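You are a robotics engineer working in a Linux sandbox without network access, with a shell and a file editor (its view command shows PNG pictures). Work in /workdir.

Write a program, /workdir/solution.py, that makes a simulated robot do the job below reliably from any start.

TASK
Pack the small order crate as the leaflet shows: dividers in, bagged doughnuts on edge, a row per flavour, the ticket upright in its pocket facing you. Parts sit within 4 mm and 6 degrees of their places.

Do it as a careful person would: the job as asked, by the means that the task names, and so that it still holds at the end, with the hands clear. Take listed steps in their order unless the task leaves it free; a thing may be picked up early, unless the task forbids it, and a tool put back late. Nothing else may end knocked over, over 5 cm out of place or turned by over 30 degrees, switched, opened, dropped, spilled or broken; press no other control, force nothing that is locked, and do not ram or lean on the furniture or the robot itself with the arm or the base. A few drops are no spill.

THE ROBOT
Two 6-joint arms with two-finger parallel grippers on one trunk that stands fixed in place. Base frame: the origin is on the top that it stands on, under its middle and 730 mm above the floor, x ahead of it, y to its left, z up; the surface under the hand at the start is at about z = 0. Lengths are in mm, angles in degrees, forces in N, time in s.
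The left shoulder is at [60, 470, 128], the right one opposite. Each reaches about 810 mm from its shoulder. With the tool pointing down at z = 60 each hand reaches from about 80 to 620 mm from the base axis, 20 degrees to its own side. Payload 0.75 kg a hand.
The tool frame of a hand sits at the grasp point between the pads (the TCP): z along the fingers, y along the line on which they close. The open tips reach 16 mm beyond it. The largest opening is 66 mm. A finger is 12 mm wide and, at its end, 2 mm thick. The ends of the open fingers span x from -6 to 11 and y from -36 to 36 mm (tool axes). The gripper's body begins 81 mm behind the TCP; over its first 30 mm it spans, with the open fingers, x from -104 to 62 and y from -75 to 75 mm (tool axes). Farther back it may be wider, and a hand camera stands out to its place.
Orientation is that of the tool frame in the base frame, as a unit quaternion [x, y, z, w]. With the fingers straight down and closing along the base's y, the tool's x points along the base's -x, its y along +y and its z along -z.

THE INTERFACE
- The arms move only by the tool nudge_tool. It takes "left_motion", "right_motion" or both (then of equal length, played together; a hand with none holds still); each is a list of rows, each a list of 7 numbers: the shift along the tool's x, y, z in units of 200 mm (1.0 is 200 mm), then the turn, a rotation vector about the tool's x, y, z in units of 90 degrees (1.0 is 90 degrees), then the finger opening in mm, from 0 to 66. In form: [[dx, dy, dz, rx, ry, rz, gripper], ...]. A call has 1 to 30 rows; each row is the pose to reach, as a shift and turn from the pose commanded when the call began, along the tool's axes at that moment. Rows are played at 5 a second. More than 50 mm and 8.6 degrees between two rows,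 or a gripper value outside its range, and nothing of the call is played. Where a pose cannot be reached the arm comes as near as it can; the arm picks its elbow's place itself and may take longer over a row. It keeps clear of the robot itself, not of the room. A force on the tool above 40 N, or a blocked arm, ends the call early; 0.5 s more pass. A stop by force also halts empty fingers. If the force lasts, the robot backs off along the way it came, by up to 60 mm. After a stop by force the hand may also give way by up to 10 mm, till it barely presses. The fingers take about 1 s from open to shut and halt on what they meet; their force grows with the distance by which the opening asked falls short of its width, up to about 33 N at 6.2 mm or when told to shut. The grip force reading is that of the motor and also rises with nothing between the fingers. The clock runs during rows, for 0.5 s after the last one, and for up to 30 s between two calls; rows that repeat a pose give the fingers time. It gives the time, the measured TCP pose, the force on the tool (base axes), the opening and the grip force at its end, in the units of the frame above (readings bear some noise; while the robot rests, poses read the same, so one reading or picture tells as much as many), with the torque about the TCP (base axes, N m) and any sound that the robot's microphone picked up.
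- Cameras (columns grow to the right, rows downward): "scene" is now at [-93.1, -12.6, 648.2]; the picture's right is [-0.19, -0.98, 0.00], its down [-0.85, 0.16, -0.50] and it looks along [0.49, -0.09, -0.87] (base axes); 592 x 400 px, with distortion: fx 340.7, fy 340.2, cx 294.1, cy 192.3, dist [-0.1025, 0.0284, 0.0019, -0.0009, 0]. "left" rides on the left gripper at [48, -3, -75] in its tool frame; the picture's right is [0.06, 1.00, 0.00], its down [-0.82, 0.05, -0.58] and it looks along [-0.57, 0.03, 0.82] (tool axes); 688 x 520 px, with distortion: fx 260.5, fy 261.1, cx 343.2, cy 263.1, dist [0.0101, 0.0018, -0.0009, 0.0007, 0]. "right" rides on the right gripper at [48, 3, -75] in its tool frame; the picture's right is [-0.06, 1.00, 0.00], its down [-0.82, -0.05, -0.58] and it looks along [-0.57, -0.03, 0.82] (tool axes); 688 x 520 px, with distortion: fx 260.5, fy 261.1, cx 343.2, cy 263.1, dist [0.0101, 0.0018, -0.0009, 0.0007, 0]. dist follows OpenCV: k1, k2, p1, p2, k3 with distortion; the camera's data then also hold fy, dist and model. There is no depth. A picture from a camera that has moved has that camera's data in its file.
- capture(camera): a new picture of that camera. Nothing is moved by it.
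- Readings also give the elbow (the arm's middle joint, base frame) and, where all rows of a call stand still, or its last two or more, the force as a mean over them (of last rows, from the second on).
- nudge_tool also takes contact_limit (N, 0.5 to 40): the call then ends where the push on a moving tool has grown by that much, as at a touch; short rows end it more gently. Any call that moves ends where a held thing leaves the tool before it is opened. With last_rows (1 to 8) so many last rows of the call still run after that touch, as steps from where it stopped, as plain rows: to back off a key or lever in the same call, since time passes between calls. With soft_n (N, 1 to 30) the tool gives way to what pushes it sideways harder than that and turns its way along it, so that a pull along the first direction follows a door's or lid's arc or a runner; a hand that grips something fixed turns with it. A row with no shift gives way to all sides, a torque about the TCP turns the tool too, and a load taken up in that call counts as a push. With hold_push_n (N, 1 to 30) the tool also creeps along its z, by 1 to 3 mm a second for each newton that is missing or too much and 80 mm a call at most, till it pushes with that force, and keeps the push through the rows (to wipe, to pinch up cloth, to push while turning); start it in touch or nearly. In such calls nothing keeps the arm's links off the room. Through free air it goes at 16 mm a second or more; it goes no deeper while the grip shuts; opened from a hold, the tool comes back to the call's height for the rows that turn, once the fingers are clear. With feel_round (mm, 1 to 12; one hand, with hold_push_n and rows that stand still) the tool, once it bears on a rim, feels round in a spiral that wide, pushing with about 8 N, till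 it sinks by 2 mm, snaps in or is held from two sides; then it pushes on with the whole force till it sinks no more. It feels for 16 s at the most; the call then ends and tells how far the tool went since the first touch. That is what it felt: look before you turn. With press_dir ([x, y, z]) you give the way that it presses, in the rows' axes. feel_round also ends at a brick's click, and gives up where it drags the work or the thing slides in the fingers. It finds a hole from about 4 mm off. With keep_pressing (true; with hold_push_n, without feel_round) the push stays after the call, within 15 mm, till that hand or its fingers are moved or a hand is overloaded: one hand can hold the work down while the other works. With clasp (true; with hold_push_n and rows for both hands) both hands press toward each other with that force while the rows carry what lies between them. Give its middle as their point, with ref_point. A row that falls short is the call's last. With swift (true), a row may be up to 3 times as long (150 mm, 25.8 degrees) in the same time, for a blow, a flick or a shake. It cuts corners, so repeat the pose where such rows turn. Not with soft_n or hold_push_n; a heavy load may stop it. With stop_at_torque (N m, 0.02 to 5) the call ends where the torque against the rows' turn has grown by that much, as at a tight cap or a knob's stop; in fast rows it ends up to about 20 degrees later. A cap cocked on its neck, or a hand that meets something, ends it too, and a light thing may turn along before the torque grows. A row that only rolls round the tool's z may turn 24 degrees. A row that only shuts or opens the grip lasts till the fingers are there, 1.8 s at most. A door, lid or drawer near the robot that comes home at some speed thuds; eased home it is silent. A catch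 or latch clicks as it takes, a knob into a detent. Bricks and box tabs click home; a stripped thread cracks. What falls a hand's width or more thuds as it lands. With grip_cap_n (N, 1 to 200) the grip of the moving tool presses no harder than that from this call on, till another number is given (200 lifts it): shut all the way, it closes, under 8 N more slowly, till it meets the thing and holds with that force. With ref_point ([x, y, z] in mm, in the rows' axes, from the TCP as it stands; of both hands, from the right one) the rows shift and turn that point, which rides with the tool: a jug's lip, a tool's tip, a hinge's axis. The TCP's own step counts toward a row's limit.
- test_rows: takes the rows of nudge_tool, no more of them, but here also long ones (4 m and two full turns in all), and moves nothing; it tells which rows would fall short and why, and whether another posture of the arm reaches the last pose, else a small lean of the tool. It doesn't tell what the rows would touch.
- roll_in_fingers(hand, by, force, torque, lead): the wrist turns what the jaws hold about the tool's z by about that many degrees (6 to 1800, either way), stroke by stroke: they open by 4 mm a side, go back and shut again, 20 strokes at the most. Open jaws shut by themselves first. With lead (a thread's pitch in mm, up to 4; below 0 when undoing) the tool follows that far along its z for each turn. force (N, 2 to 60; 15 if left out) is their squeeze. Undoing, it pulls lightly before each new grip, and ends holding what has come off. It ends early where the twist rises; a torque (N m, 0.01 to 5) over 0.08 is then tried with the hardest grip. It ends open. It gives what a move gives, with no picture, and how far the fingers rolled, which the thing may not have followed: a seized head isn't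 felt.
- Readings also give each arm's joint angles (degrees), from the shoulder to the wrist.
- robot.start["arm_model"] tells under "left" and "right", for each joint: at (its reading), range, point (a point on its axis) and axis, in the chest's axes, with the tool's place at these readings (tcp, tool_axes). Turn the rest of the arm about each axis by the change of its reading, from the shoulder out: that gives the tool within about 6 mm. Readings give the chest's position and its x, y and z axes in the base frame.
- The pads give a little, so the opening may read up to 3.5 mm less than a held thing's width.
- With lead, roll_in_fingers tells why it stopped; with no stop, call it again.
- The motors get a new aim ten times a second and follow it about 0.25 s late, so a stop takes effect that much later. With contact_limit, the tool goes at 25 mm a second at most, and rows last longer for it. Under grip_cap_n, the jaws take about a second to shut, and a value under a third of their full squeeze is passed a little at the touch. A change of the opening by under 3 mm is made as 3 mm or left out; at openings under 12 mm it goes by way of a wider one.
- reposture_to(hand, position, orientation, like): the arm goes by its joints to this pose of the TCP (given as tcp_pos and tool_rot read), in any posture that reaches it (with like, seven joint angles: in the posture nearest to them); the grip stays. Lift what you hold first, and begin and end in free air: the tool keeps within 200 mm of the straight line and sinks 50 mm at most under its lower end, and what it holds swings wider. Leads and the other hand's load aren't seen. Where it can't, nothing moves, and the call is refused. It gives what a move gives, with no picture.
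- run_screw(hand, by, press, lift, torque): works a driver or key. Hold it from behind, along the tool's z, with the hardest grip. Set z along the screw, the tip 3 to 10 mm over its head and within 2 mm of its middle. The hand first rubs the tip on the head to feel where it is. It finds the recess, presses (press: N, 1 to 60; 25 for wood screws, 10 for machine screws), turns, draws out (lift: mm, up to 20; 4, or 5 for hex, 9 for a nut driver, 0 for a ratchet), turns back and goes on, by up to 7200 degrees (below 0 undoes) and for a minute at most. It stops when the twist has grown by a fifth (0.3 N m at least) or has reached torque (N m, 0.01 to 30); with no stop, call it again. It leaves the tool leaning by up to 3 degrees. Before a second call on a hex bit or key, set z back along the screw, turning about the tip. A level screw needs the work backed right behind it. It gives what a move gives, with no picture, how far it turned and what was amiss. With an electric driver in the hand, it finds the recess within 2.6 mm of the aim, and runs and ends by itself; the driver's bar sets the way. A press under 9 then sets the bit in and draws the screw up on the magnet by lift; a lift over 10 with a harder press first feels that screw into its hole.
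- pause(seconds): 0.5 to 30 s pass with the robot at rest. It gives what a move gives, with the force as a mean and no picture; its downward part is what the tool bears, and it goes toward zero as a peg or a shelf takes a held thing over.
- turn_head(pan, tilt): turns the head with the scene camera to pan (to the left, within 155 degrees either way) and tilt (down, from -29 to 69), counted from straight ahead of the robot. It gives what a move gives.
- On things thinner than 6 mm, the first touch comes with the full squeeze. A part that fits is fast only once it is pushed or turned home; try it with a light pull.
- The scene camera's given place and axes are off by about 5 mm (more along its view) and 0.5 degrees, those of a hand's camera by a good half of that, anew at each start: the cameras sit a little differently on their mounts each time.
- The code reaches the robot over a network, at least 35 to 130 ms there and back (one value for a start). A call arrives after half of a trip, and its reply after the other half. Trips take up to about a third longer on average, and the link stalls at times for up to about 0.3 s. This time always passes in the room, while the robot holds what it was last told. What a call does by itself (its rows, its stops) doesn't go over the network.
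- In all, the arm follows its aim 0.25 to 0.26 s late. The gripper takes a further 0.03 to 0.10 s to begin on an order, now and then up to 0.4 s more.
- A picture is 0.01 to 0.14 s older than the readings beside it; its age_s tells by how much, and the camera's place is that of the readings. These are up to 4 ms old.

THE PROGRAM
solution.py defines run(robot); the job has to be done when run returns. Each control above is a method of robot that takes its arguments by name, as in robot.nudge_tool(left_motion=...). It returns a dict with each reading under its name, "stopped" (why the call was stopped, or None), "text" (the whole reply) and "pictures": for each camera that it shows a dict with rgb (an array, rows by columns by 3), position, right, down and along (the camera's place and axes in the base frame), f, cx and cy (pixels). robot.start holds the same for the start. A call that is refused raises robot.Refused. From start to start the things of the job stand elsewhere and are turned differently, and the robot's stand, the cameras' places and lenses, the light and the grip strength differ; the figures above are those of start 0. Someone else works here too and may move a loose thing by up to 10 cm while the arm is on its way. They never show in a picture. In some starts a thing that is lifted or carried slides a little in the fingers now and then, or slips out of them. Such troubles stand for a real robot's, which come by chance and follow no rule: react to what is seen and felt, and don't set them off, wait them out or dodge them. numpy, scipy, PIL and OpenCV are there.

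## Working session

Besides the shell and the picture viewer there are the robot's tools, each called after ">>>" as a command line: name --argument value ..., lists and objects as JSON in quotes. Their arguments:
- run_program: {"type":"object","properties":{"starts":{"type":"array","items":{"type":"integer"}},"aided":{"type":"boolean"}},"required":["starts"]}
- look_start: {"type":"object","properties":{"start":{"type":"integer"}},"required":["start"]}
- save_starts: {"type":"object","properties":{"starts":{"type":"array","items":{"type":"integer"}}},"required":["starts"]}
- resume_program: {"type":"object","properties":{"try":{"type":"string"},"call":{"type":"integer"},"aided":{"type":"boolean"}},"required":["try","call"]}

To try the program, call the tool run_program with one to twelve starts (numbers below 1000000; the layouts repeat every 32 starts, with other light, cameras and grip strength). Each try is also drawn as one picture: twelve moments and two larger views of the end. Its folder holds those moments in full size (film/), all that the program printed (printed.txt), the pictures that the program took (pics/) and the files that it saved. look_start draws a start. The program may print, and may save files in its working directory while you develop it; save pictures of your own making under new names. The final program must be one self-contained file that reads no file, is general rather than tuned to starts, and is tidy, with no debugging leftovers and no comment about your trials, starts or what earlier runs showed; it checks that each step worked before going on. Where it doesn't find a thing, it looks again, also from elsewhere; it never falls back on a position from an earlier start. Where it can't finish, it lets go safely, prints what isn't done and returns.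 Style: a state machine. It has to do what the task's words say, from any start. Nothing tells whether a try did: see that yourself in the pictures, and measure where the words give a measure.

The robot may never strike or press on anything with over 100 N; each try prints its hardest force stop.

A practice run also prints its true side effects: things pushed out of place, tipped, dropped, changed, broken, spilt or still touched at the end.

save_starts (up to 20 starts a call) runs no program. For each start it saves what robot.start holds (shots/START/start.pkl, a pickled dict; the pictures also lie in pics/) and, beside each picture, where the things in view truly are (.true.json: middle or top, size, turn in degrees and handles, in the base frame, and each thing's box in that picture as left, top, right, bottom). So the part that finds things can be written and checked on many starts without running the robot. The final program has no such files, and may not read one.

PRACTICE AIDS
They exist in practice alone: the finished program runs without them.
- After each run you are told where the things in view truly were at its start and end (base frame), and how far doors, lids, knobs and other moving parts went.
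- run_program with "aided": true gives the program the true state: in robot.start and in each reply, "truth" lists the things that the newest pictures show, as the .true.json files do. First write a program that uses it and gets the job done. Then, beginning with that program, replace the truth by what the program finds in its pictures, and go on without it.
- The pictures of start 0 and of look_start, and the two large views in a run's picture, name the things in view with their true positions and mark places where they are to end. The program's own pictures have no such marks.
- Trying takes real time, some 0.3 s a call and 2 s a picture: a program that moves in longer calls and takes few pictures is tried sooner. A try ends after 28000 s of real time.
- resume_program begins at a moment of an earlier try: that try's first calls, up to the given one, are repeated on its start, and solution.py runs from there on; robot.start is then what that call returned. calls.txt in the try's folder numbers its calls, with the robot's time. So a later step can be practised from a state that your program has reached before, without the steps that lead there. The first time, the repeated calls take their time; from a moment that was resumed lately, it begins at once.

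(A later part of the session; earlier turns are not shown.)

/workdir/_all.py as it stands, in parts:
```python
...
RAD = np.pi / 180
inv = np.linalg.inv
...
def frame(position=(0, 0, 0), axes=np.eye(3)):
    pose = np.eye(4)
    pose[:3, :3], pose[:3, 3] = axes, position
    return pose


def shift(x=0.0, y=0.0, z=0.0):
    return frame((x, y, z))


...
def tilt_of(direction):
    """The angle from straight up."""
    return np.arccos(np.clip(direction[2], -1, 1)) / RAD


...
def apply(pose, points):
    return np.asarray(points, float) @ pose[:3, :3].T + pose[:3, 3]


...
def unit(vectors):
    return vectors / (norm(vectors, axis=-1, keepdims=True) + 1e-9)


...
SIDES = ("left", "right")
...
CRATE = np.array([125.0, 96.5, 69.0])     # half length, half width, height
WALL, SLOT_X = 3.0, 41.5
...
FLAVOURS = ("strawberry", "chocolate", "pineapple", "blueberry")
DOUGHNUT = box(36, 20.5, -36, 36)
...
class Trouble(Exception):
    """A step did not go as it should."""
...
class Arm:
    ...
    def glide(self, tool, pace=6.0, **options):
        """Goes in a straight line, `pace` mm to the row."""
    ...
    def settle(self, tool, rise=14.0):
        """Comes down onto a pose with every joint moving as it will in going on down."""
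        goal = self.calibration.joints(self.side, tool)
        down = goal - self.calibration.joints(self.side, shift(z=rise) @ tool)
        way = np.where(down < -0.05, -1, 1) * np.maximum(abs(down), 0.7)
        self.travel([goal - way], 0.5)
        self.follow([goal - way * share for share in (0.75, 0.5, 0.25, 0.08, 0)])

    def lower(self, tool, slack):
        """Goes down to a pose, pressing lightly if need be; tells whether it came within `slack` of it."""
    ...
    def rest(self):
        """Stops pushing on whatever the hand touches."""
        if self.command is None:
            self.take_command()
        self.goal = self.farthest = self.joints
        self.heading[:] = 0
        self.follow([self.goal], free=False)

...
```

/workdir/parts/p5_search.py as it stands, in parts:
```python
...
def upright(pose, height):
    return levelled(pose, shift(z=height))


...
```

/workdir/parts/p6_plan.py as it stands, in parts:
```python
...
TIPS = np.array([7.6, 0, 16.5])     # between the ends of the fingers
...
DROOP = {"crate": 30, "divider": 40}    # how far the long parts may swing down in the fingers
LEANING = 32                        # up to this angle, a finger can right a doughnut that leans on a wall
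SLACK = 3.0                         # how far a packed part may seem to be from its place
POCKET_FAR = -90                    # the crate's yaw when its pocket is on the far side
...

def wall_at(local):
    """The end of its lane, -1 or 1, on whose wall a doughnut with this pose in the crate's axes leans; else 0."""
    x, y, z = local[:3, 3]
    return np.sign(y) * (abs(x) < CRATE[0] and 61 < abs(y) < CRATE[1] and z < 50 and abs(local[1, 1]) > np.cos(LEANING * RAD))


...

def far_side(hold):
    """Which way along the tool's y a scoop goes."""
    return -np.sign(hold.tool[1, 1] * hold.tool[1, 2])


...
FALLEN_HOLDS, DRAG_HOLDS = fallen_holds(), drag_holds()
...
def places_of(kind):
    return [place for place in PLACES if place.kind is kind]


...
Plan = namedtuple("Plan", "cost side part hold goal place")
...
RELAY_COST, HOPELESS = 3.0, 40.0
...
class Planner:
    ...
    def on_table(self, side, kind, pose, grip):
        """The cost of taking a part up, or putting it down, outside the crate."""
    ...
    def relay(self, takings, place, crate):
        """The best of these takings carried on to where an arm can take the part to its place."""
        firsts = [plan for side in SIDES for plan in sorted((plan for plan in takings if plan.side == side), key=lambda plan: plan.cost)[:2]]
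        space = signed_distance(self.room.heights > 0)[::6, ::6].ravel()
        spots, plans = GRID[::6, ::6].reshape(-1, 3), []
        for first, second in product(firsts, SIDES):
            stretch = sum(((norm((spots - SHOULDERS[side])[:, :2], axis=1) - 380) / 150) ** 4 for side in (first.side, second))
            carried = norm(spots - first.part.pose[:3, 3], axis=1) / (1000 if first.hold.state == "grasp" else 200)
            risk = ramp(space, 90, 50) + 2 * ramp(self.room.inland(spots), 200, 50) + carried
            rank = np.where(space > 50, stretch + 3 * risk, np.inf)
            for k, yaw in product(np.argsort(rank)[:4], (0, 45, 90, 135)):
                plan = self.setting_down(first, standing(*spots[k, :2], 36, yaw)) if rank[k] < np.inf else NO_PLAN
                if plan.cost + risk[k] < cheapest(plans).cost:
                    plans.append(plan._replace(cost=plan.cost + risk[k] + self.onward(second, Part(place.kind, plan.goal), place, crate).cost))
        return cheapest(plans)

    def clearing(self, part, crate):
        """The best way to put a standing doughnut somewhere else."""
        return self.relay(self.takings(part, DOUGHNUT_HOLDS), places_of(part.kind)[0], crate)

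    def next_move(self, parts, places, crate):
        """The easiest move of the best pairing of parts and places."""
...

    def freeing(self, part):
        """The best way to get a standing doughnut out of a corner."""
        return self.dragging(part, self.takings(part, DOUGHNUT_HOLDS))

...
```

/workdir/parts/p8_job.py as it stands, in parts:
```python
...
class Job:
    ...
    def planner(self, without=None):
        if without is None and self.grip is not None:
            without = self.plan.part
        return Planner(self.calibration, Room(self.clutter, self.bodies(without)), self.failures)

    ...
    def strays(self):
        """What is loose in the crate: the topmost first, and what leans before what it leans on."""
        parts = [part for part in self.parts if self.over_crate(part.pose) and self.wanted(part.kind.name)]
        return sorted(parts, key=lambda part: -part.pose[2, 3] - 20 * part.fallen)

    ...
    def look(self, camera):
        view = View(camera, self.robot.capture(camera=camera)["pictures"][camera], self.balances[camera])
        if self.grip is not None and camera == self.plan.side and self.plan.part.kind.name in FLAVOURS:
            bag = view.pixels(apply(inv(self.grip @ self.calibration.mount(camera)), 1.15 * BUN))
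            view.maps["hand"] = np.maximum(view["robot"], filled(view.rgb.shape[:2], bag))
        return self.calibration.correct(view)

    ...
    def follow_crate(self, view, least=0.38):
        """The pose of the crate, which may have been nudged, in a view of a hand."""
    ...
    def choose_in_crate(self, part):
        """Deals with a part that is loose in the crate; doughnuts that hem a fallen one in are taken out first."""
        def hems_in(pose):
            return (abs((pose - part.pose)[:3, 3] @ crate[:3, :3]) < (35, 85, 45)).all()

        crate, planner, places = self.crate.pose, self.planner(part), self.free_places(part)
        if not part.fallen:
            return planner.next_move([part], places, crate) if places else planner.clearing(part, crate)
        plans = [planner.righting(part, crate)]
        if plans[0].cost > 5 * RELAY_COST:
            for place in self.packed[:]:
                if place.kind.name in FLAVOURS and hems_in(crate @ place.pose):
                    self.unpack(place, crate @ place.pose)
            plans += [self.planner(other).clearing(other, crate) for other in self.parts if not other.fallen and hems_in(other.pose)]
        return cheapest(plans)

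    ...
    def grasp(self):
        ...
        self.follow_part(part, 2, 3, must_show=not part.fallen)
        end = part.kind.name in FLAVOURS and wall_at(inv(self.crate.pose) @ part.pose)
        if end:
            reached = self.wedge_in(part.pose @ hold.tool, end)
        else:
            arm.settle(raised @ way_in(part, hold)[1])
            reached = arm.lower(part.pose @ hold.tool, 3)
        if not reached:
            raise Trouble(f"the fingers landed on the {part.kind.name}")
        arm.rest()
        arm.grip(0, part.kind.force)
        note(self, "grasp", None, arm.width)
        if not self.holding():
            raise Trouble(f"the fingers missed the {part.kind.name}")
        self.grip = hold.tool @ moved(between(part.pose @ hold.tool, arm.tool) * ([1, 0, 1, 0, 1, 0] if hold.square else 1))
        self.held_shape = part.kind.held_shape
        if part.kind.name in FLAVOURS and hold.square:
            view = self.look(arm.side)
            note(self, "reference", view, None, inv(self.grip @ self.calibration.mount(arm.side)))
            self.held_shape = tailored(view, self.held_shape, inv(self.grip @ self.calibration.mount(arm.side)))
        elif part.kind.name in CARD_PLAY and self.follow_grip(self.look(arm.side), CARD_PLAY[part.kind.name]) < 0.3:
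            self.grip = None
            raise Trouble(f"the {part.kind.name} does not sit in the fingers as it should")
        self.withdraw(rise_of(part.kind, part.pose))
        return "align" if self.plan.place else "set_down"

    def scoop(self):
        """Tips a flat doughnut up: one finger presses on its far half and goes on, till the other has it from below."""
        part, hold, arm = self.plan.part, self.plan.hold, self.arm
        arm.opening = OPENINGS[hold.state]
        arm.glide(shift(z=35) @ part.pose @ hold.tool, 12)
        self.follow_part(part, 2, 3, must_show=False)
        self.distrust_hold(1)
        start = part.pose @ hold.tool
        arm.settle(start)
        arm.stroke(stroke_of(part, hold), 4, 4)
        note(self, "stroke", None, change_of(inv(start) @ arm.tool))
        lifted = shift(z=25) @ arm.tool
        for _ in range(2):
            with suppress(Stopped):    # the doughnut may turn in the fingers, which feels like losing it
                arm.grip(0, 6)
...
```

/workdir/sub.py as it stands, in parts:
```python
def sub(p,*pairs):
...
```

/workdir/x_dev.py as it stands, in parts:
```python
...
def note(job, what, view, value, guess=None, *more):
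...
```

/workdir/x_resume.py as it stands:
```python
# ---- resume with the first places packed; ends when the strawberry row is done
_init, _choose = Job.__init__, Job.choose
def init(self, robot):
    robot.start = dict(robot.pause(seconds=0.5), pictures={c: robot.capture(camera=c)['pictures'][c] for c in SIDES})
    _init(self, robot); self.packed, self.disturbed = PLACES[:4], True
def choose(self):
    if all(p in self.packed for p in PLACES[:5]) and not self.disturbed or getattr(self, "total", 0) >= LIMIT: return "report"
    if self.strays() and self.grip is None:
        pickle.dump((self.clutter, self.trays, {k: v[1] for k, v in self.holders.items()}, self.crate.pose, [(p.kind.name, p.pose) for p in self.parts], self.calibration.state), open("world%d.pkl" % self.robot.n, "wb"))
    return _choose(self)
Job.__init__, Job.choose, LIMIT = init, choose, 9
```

```bash
cd /workdir && d=$(ls -d runs/07*_start401 | tail -1); echo $d; grep -E "plan|examine|TROUBLE|grasp|wedge|scoop" $d/notes.txt | sed 's/(array.*TRUE/TRUE/; s/true-err \[[^]]*\]//' | cut -c1-130
```

```text
runs/073_start401
[31] TROUBLE inspect: the middle strawberry doughnut is not in its place
[45] examine strawberry [230.5  26.9] score 0.43 share 0.58 TRUE [236.  44.  36.] tilt 52 yaw 88.0')
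[45] plan strawberry [174.6  41.2] right lean 0 True grasp rest 1 cost 0.6 [ 490. -340.]  tilt 30
[52] TROUBLE grasp: the strawberry is not where it was
[71] examine strawberry [185.4  41. ] score 0.38 share 0.54 TRUE [178.  43.  41.] tilt 30 yaw 88.0')
[71] plan strawberry [175.3  39.3] left lean 0 True grasp rest 1 cost 0.6 [490. 470.]  tilt 30
[80] wedge 1.2
[84] grasp 32.5
[86] TROUBLE grasp: the left arm was stopped (stopped: stopped in row 4 (left hand): the held thing left the tool; the commanded p
[146] examine strawberry [171.   38.7] score 0.36 share 0.53 TRUE [185.  40.  40.] tilt 38 yaw 87.0')
[146] plan strawberry [181.4  37.9] left lean -15 False grasp rest 1 cost 9.3 [430. 440.]  tilt 38
[159] grasp 47.9
[163] TROUBLE set_down: the strawberry has left the fingers
[220] examine strawberry [189.2  36.9] score 0.32 share 0.50 TRUE [201.  39.  40.] tilt 38 yaw 84.0')
[220] TROUBLE choose: no arm can make the next move
[265] TROUBLE choose: no arm can make the next move
[311] TROUBLE choose: no arm can make the next move
[357] TROUBLE choose: no arm can make the next move
[403] TROUBLE choose: no arm can make the next move
```

```bash
cd /workdir && export OMP_NUM_THREADS=1 OPENBLAS_NUM_THREADS=1; cp parts_v11/p5_search.py parts_v11/p8_job.py parts/ && cat > /tmp/e.py <<'EOF'
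from sub import sub
s=open('parts/p6_plan.py').read()
a=s.index('def wall_at(');b=s.index('def far_side(')
s=s[:a]+'''def wall_at(crate, pose):
    """The end of its lane, -1 or 1, on whose wall a doughnut leans; else 0."""
    local = inv(crate) @ pose
    x, y, z = local[:3, 3]
    if abs(x) > CRATE[0] or abs(y) > CRATE[1] or z > 50 or abs(local[1, 1]) < np.cos(48 * RAD):
        return 0
    upper_half = y + 20 * unit(Z - local[2, 1] * local[:3, 1])[1]
    return np.sign(y) * (abs(upper_half) > 62)


def stood_up(crate, pose):
    """A doughnut that leans on an end wall, tipped back about its foot, with room for a finger at the wall."""
    local = inv(crate) @ pose
    normal, level = local[:3, 1], unit(local[:3, 1] * (1, 1, 0))
    tipping = Rotation.from_rotvec(np.arcsin(normal[2]) * np.cross(Z, level)).as_matrix()
    x, y, z = local[:3, 3] + DOUGHNUT[-1, 2] * normal[2] * level
    return crate @ frame((x, np.clip(y, -57, 57), z), tipping @ local[:3, :3])


def along_wall(tool, opening, end, height):
    """A tool in the crate's axes, with its tips at this height and the slanting back of a finger on the rim at that end."""
    _, y, z = apply(tool, TIPS)
    finger = 2 + 0.42 * max(CRATE[2] - height, 0)
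    return shift(0, end * (CRATE[1] - WALL - finger - opening / 2) - y, height - z) @ tool


'''+s[b:]
s=s.replace('LEANING = 32                        # up to this angle, a finger can right a doughnut that leans on a wall\n','')
open('parts/p6_plan.py','w').write(s)
sub('p6',('''    def freeing(self, part):
''','''    def prying(self, part, crate):
        """The best way to take a doughnut off the end wall on which it leans, and out of the crate."""
        stood, takings = stood_up(crate, part.pose), []
        for side, hold in product(SIDES, FALLEN_HOLDS):
            tool = stood @ hold.tool
            if hold.state == "grasp" and abs(tool[2, 1]) < 0.01 and tilt_of(-tool[:3, 2]) < 25:
                pry = hold._replace(tool=inv(part.pose) @ tool, state="pry")
                takings.append(Plan(hold.cost + self.on_table(side, part.kind, stood, hold.tool), side, part, pry, None, None))
        return self.relay(takings, places_of(part.kind)[0], crate)

    def freeing(self, part):
'''),
('(1000 if first.hold.state == "grasp" else 200)','(200 if first.hold.state == "scoop" else 1000)'))
sub('p8',('''            raise Trouble(f"the fingers landed on the {part.kind.name}")
        arm.rest()
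''','''            raise Trouble(f"the fingers landed on the {part.kind.name}")
        return "lift"

    def pry(self):
        """Lowers a finger between a doughnut and the wall on which it leans, and pushes the doughnut upright."""
        part, hold, arm = self.plan.part, self.plan.hold, self.arm
        tool, arm.opening = part.pose @ hold.tool, part.kind.width + 3
        arm.glide(shift(z=50) @ tool, 12)
        crate = self.follow_crate(self.look(arm.side))
        end = np.sign((inv(crate) @ part.pose)[1, 3])
        for inset in (1.2, 2.7, -0.3):
            high, entered, low = (crate @ shift(y=-end * inset) @ along_wall(inv(crate) @ tool, arm.opening, end, height) for height in (86, 65, 60))
            arm.settle(high)
            if arm.lower(entered, 2):
                break
            arm.glide(high, free=False)
        else:
            raise Trouble(f"the finger does not get behind the {part.kind.name}")
        arm.lower(low, 5)
        arm.rest()
        note(self, "pry", None, (inset, apply(arm.tool, TIPS)[2]))
        arm.glide(shift(z=arm.tool[2, 3] + 1 - tool[2, 3]) @ tool, 3, free=False)
        if not arm.lower(tool, 6):
            raise Trouble(f"the {part.kind.name} has not stood up")
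        part.pose, self.plan = tool @ inv(hold.held), self.plan._replace(hold=hold._replace(tool=hold.held))
        return "lift"

    def lift(self):
        """Shuts the fingers on the part, learns how it sits in them, and takes it up."""
        part, hold, arm = self.plan.part, self.plan.hold, self.arm
        arm.rest()
'''),
('''        if not part.fallen:
            return planner.next_move([part], places, crate) if places else planner.clearing(part, crate)
''','''        for other in self.strays():
            if other.kind.name in FLAVOURS and wall_at(crate, other.pose) and hems_in(other.pose) and part.pose[2, 3] < 50:
                plan = self.planner(other).prying(other, crate)
                if plan.cost < HOPELESS:
                    return plan
        if not part.fallen:
            return planner.next_move([part], places, crate) if places else planner.clearing(part, crate)
'''),
('"""Deals with a part that is loose in the crate; doughnuts that hem a fallen one in are taken out first."""',
 '"""Deals with a part that is loose in the crate; doughnuts that lean on the wall or hem a fallen one in go first."""'))
EOF
PYTHONPATH=. python /tmp/e.py && sed -i 's/choose, 9$/choose, 6/' x_resume.py && python build.py x_dev.py x_resume.py
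```

```text
(no output)
```

>>> resume_program --try "069_start401" --call 960 --aided true

```text
start 401: the program ran to its end; ended at 3446 s after 333 calls; force stops 0; side effects: none; picture: runs/074_start401/film.png
truly, at the start (base frame, mm): small order crate middle [209.0, -47.0, 37.0], turned 176.0 degrees; sealed strawberry doughnut middle [216.0, 145.0, 40.0], turned -92.0 degrees; sealed strawberry doughnut middle [402.0, 416.0, 36.0], turned -53.0 degrees; sealed strawberry doughnut middle [402.0, 42.0, 36.0], turned -176.0 degrees; sealed chocolate doughnut middle [49.0, 328.0, 36.0], turned -31.0 degrees; sealed chocolate doughnut middle [356.0, 335.0, 36.0], turned 3.0 degrees; sealed chocolate doughnut middle [396.0, -115.0, 36.0], turned -147.0 degrees; sealed pineapple doughnut middle [97.0, 230.0, 36.0], turned 135.0 degrees; sealed pineapple doughnut middle [75.0, -200.0, 36.0], turned -170.0 degrees; sealed pineapple doughnut middle [80.0, -327.0, 36.0], turned -146.0 degrees; crate divider middle [309.0, -416.0, 46.0], turned -65.0 degrees; crate divider middle [326.0, -452.0, 46.0], turned -65.0 degrees; order ticket middle [251.0, 363.0, 39.0], turned -88.0 degrees; sealed blueberry doughnut middle [273.0, 142.0, 40.0], turned -92.0 degrees; divider holder middle [317.0, -434.0, 13.0], turned -65.0 degrees; sealed blueberry doughnut middle [335.0, -309.0, 40.0], turned -90.0 degrees
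truly, at the end (base frame, mm): small order crate middle [265.0, -44.0, 37.0], turned -97.0 degrees; sealed strawberry doughnut middle [210.0, 43.0, 40.0], turned 83.0 degrees; sealed strawberry doughnut middle [266.0, 40.0, 38.0], turned 83.0 degrees; sealed strawberry doughnut middle [488.0, 325.0, 36.0], turned 180.0 degrees; sealed chocolate doughnut middle [49.0, 328.0, 36.0], turned -31.0 degrees; sealed chocolate doughnut middle [356.0, 335.0, 36.0], turned 3.0 degrees; sealed chocolate doughnut middle [396.0, -115.0, 36.0], turned -147.0 degrees; sealed pineapple doughnut middle [97.0, 230.0, 36.0], turned 135.0 degrees; sealed pineapple doughnut middle [75.0, -200.0, 36.0], turned -170.0 degrees; sealed pineapple doughnut middle [80.0, -327.0, 36.0], turned -146.0 degrees; crate divider middle [257.0, -85.0, 42.0], turned -97.0 degrees; crate divider middle [266.0, -3.0, 42.0], turned -97.0 degrees; order ticket middle [251.0, 363.0, 39.0], turned -88.0 degrees; piston middle [398.0, 550.0, 62.0], turned -90.0 degrees; pump barrel middle [398.0, 630.0, 38.0], turned -90.0 degrees; return spring middle [328.0, 550.0, 15.0], turned -90.0 degrees
[31] TROUBLE inspect: the middle strawberry doughnut is not in its place
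[64] TROUBLE pry: the strawberry has not stood up
[102] TROUBLE pry: the strawberry has not stood up
[183] TROUBLE pry: the strawberry has not stood up
[242] TROUBLE choose: no arm can make the next move
[287] TROUBLE choose: no arm can make the next move
Not done: the near strawberry doughnut, the middle strawberry doughnut, the far strawberry doughnut, the near chocolate doughnut, the middle chocolate doughnut, the far chocolate doughnut, the near pineapple doughnut, the middle pineapple doughnut, the far pineapple doughnut, the ticket.
1.1/0 0.9/0 5.8/38 5.9/44 62.8/44 206.5/50 152.3/50 101.2/50 144.7/73 191.3/73 242.5/73 434.4/9
cpu 298
```

```bash
cd /workdir && d=$(ls -d runs/07*_start401 | tail -1); echo $d; grep -E "plan|examine|TROUBLE|grasp|pry|scoop" $d/notes.txt | sed 's/(array.*TRUE/TRUE/; s/true-err \[[^]]*\]//' | cut -c1-130
```

```text
runs/074_start401
[31] TROUBLE inspect: the middle strawberry doughnut is not in its place
[45] examine strawberry [230.2  26.7] score 0.41 share 0.57 TRUE [236.  44.  36.] tilt 52 yaw 88.0')
[45] plan strawberry [175.3  40.2] right lean 0 False pry rest 1 cost 0.6 [ 490. -340.]  tilt 30
[58] pry (1.2, np.float64(67.13819777833018))
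[64] TROUBLE pry: the strawberry has not stood up
[84] examine strawberry [173.2  38.9] score 0.35 share 0.52 TRUE [185.  43.  40.] tilt 38 yaw 87.0')
[84] plan strawberry [182.1  39.3] right lean 1 False pry rest 1 cost 0.6 [ 490. -340.]  tilt 38
[96] pry (1.2, np.float64(64.46892352338477))
[102] TROUBLE pry: the strawberry has not stood up
[162] examine strawberry [189.9  40.2] score 0.23 share 0.35 TRUE [204.  42.  40.] tilt 38 yaw 84.0')
[162] plan strawberry [189.8  42. ] left lean 0 False pry rest 1 cost 0.5 [430. 440.]  tilt 38
[177] pry (1.2, np.float64(64.12239042710205))
[183] TROUBLE pry: the strawberry has not stood up
[242] examine strawberry [188.7  41.5] score 0.41 share 0.58 TRUE [266.  40.  38.] tilt 44 yaw 83.0')
[242] TROUBLE choose: no arm can make the next move
[287] TROUBLE choose: no arm can make the next move
```

```bash
cd /workdir && ls && wc -l solution.py solution_067.py && diff -rq parts parts_v11; cat build.py
```

```text
__pycache__
_all.py
build.py
cal.pkl
campose.pkl
cfit.py
cfit2.py
cfit3.py
cfit4.py
dev.py
devlib.py
dn.pkl
e1.py
e2.py
e3.py
ex.pkl
fr.py
geo.py
kin.py
lay.py
m065.py
m069.py
mg.py
mont.py
parts
parts_v1
parts_v10
parts_v11
parts_v2
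parts_v3
parts_v4
parts_v5
parts_v6
parts_v7
parts_v8
parts_v9
pics
plotlay.py
poses0.pkl
poses1.pkl
poses2.pkl
rep.py
runs
shots
solution.py
solution_062.py
solution_065.py
solution_067.py
start0
sub.py
t_126.py
t_387.py
t_51.py
t_acc.py
t_arm.py
t_blk.py
t_cal.py
t_cal2.py
t_cal3.py
t_calls.py
t_chg.py
t_crate.py
t_cs.py
t_div.py
t_dn0.py
t_dn1.py
t_dn2.py
t_dn3.py
t_dn4.py
t_dn5.py
t_dv0.py
t_dv2.py
t_dv3.py
t_dv4.py
t_dv5.py
t_dv6.py
t_dvm.py
t_dvs.py
t_ekf.py
t_ex.py
t_fing.py
t_fr.py
t_glob.py
t_gr.py
t_h.py
t_h2.py
t_hc.py
t_hc2.py
t_hd.py
t_held.py
t_heldstat.py
t_insp.py
t_lane.py
t_lean.py
t_log.py
t_lost.py
t_mov.py
t_mov2.py
t_n.py
t_near.py
t_o.py
t_pics.py
t_plan.py
t_plan2.py
t_plan3.py
t_plan4.py
t_probe.py
t_reg.py
t_rep.py
t_rep2.py
t_right.py
t_room.py
t_sc.py
t_sc.sh
t_sc2.py
t_scene.py
t_scene2.py
t_sco.py
t_seat.py
t_self.py
t_shown.py
t_slide.py
t_slips.py
t_spot.py
t_sw.py
t_tilt.py
t_tilt2.py
t_tilt3.py
t_tip.py
t_tip2.py
t_tip3.py
t_tip4.py
t_tk.py
t_tk2.py
t_tk3.py
t_tk4.py
t_top.py
t_tq.py
t_tr.py
t_tr2.py
t_turn.py
t_wall.py
t_wall2.py
t_wall3.py
t_way.py
t_way2.py
t_wayin.py
t_wide.py
t_wide2.py
t_worlds.py
t_z.py
topv.py
tri.py
world.pkl
worlds
x_arm.py
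x_card.py
x_cards.py
x_crate.py
x_dev.py
x_drop.py
x_drop1.py
x_fall.py
x_flat.py
x_flat_pinch.py
x_foot.py
x_head.py
x_knock.py
x_lane.py
x_probe.py
x_resume.py
x_rim.py
x_scoop.py
x_self.py
x_ticket.py
x_top.py
x_wall.py
zoom.py
  2554 solution.py
  2375 solution_067.py
  4929 total
Files parts/p6_plan.py and parts_v11/p6_plan.py differ
Files parts/p8_job.py and parts_v11/p8_job.py differ
import glob,sys,re
def source(skip=()):
    return ''.join(open(f).read() for f in sorted(glob.glob('/workdir/parts/p*.py')) if not any(k in f for k in skip))
if __name__=='__main__':
    s=source()
    import ast,collections
    N=[]
    for n in ast.parse(s).body:
        if isinstance(n,(ast.FunctionDef,ast.ClassDef)):
            N.append(n.name)
            if isinstance(n,ast.ClassDef): N+=[n.name+'.'+m.name for m in n.body if isinstance(m,ast.FunctionDef)]
        elif isinstance(n,ast.Assign): N+=[x.id for t in n.targets for x in ast.walk(t) if isinstance(x,ast.Name)]
    D=[k for k,c in collections.Counter(N).items() if c>1]
    assert not D,D
    if sys.argv[1:]:
        s=s.replace('            print(f"Trouble in the state {state}: {trouble}.")\n','')
        s+=''.join(open(f).read() for f in sys.argv[1:])
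    else: s=re.sub(r'(?m)^ +note\(.*\n','',s)
    open('/workdir/solution.py','w').write(s.rstrip()+'\n')
```

```bash
cd /workdir && cp solution_067.py solution.py && grep -c -E "note\(|truth" solution.py; diff -u parts_v11/p6_plan.py parts/p6_plan.py; diff -u parts_v11/p8_job.py parts/p8_job.py
```

```text
0
--- parts_v11/p6_plan.py	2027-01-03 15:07:57.677257640 +0000
+++ parts/p6_plan.py	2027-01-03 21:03:31.659384246 +0000
@@ -193,6 +193,32 @@
     return frame(25 * up) @ tool @ shift(z=-25), frame((30 + 10 * is_crate) * up) @ tool
 
 
+def wall_at(crate, pose):
+    """The end of its lane, -1 or 1, on whose wall a doughnut leans; else 0."""
+    local = inv(crate) @ pose
+    x, y, z = local[:3, 3]
+    if abs(x) > CRATE[0] or abs(y) > CRATE[1] or z > 50 or abs(local[1, 1]) < np.cos(48 * RAD):
+        return 0
+    upper_half = y + 20 * unit(Z - local[2, 1] * local[:3, 1])[1]
+    return np.sign(y) * (abs(upper_half) > 62)
+
+
+def stood_up(crate, pose):
+    """A doughnut that leans on an end wall, tipped back about its foot, with room for a finger at the wall."""
+    local = inv(crate) @ pose
+    normal, level = local[:3, 1], unit(local[:3, 1] * (1, 1, 0))
+    tipping = Rotation.from_rotvec(np.arcsin(normal[2]) * np.cross(Z, level)).as_matrix()
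+    x, y, z = local[:3, 3] + DOUGHNUT[-1, 2] * normal[2] * level
+    return crate @ frame((x, np.clip(y, -57, 57), z), tipping @ local[:3, :3])
+
+
+def along_wall(tool, opening, end, height):
+    """A tool in the crate's axes, with its tips at this height and the slanting back of a finger on the rim at that end."""
+    _, y, z = apply(tool, TIPS)
+    finger = 2 + 0.42 * max(CRATE[2] - height, 0)
+    return shift(0, end * (CRATE[1] - WALL - finger - opening / 2) - y, height - z) @ tool
+
+
 def far_side(hold):
     """Which way along the tool's y a scoop goes."""
     return -np.sign(hold.tool[1, 1] * hold.tool[1, 2])
@@ -428,7 +454,7 @@
         spots, plans = GRID[::6, ::6].reshape(-1, 3), []
         for first, second in product(firsts, SIDES):
             stretch = sum(((norm((spots - SHOULDERS[side])[:, :2], axis=1) - 380) / 150) ** 4 for side in (first.side, second))
-            carried = norm(spots - first.part.pose[:3, 3], axis=1) / (1000 if first.hold.state == "grasp" else 200)
+            carried = norm(spots - first.part.pose[:3, 3], axis=1) / (200 if first.hold.state == "scoop" else 1000)
             risk = ramp(space, 90, 50) + 2 * ramp(self.room.inland(spots), 200, 50) + carried
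             rank = np.where(space > 50, stretch + 3 * risk, np.inf)
             for k, yaw in product(np.argsort(rank)[:4], (0, 45, 90, 135)):
@@ -482,6 +508,16 @@
         drag = self.dragging(part, lifts)
         return drag if drag.side else self.relay(lifts, places_of(part.kind)[0], crate)
 
+    def prying(self, part, crate):
+        """The best way to take a doughnut off the end wall on which it leans, and out of the crate."""
+        stood, takings = stood_up(crate, part.pose), []
+        for side, hold in product(SIDES, FALLEN_HOLDS):
+            tool = stood @ hold.tool
+            if hold.state == "grasp" and abs(tool[2, 1]) < 0.01 and tilt_of(-tool[:3, 2]) < 25:
+                pry = hold._replace(tool=inv(part.pose) @ tool, state="pry")
+                takings.append(Plan(hold.cost + self.on_table(side, part.kind, stood, hold.tool), side, part, pry, None, None))
+        return self.relay(takings, places_of(part.kind)[0], crate)
+
     def freeing(self, part):
         """The best way to get a standing doughnut out of a corner."""
         return self.dragging(part, self.takings(part, DOUGHNUT_HOLDS))
@@ -536,11 +572,11 @@
         return best[1]
 
     def route(self, side, start, end, load=NO_LOAD):
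-        """The postures through which to go from one to another."""
+        """The postures through which to go from one to another; detours run high, as thin things may not have shown."""
         def detours(joints):
             lifted = self.calibration.joints(side, shift(z=60) @ self.calibration.tool(side, joints))
             tucked = [np.array([joints[0], *middle, joints[5]]) for middle in ((-10, 90, 0, 100), (12, 68, 0, 100))]
-            return [[], [lifted], [tucked[0]], [tucked[1]], [lifted, tucked[0]], [np.r_[0, joints[1:]]], [HOME]]
+            return [[], [lifted], [tucked[0]], [tucked[1]], [lifted, tucked[0]], [lifted, np.r_[0, lifted[1:]]], [HOME]]
 
         def cost(postures):
             return (0.02 + self.strains(side, [start, *postures], load)[:-1]).sum()
--- parts_v11/p8_job.py	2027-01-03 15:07:57.677235880 +0000
+++ parts/p8_job.py	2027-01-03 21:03:31.659817736 +0000
@@ -493,11 +493,16 @@
         return plan
 
     def choose_in_crate(self, part):
-        """Deals with a part that is loose in the crate; doughnuts that hem a fallen one in are taken out first."""
+        """Deals with a part that is loose in the crate; doughnuts that lean on the wall or hem a fallen one in go first."""
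         def hems_in(pose):
             return (abs((pose - part.pose)[:3, 3] @ crate[:3, :3]) < (35, 85, 45)).all()
 
         crate, planner, places = self.crate.pose, self.planner(part), self.free_places(part)
+        for other in self.strays():
+            if other.kind.name in FLAVOURS and wall_at(crate, other.pose) and hems_in(other.pose) and part.pose[2, 3] < 50:
+                plan = self.planner(other).prying(other, crate)
+                if plan.cost < HOPELESS:
+                    return plan
         if not part.fallen:
             return planner.next_move([part], places, crate) if places else planner.clearing(part, crate)
         plans = [planner.righting(part, crate)]
@@ -567,6 +572,35 @@
         arm.settle(raised @ way_in(part, hold)[1])
         if not arm.lower(part.pose @ hold.tool, 3):
             raise Trouble(f"the fingers landed on the {part.kind.name}")
+        return "lift"
+
+    def pry(self):
+        """Lowers a finger between a doughnut and the wall on which it leans, and pushes the doughnut upright."""
+        part, hold, arm = self.plan.part, self.plan.hold, self.arm
+        tool, arm.opening = part.pose @ hold.tool, part.kind.width + 3
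+        arm.glide(shift(z=50) @ tool, 12)
+        crate = self.follow_crate(self.look(arm.side))
+        end = np.sign((inv(crate) @ part.pose)[1, 3])
+        for inset in (1.2, 2.7, -0.3):
+            high, entered, low = (crate @ shift(y=-end * inset) @ along_wall(inv(crate) @ tool, arm.opening, end, height) for height in (86, 65, 60))
+            arm.settle(high)
+            if arm.lower(entered, 2):
+                break
+            arm.glide(high, free=False)
+        else:
+            raise Trouble(f"the finger does not get behind the {part.kind.name}")
+        arm.lower(low, 5)
+        arm.rest()
+        note(self, "pry", None, (inset, apply(arm.tool, TIPS)[2]))
+        arm.glide(shift(z=arm.tool[2, 3] + 1 - tool[2, 3]) @ tool, 3, free=False)
+        if not arm.lower(tool, 6):
+            raise Trouble(f"the {part.kind.name} has not stood up")
+        part.pose, self.plan = tool @ inv(hold.held), self.plan._replace(hold=hold._replace(tool=hold.held))
+        return "lift"
+
+    def lift(self):
+        """Shuts the fingers on the part, learns how it sits in them, and takes it up."""
+        part, hold, arm = self.plan.part, self.plan.hold, self.arm
         arm.rest()
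         arm.grip(0, part.kind.force)
         note(self, "grasp", None, arm.width)
```

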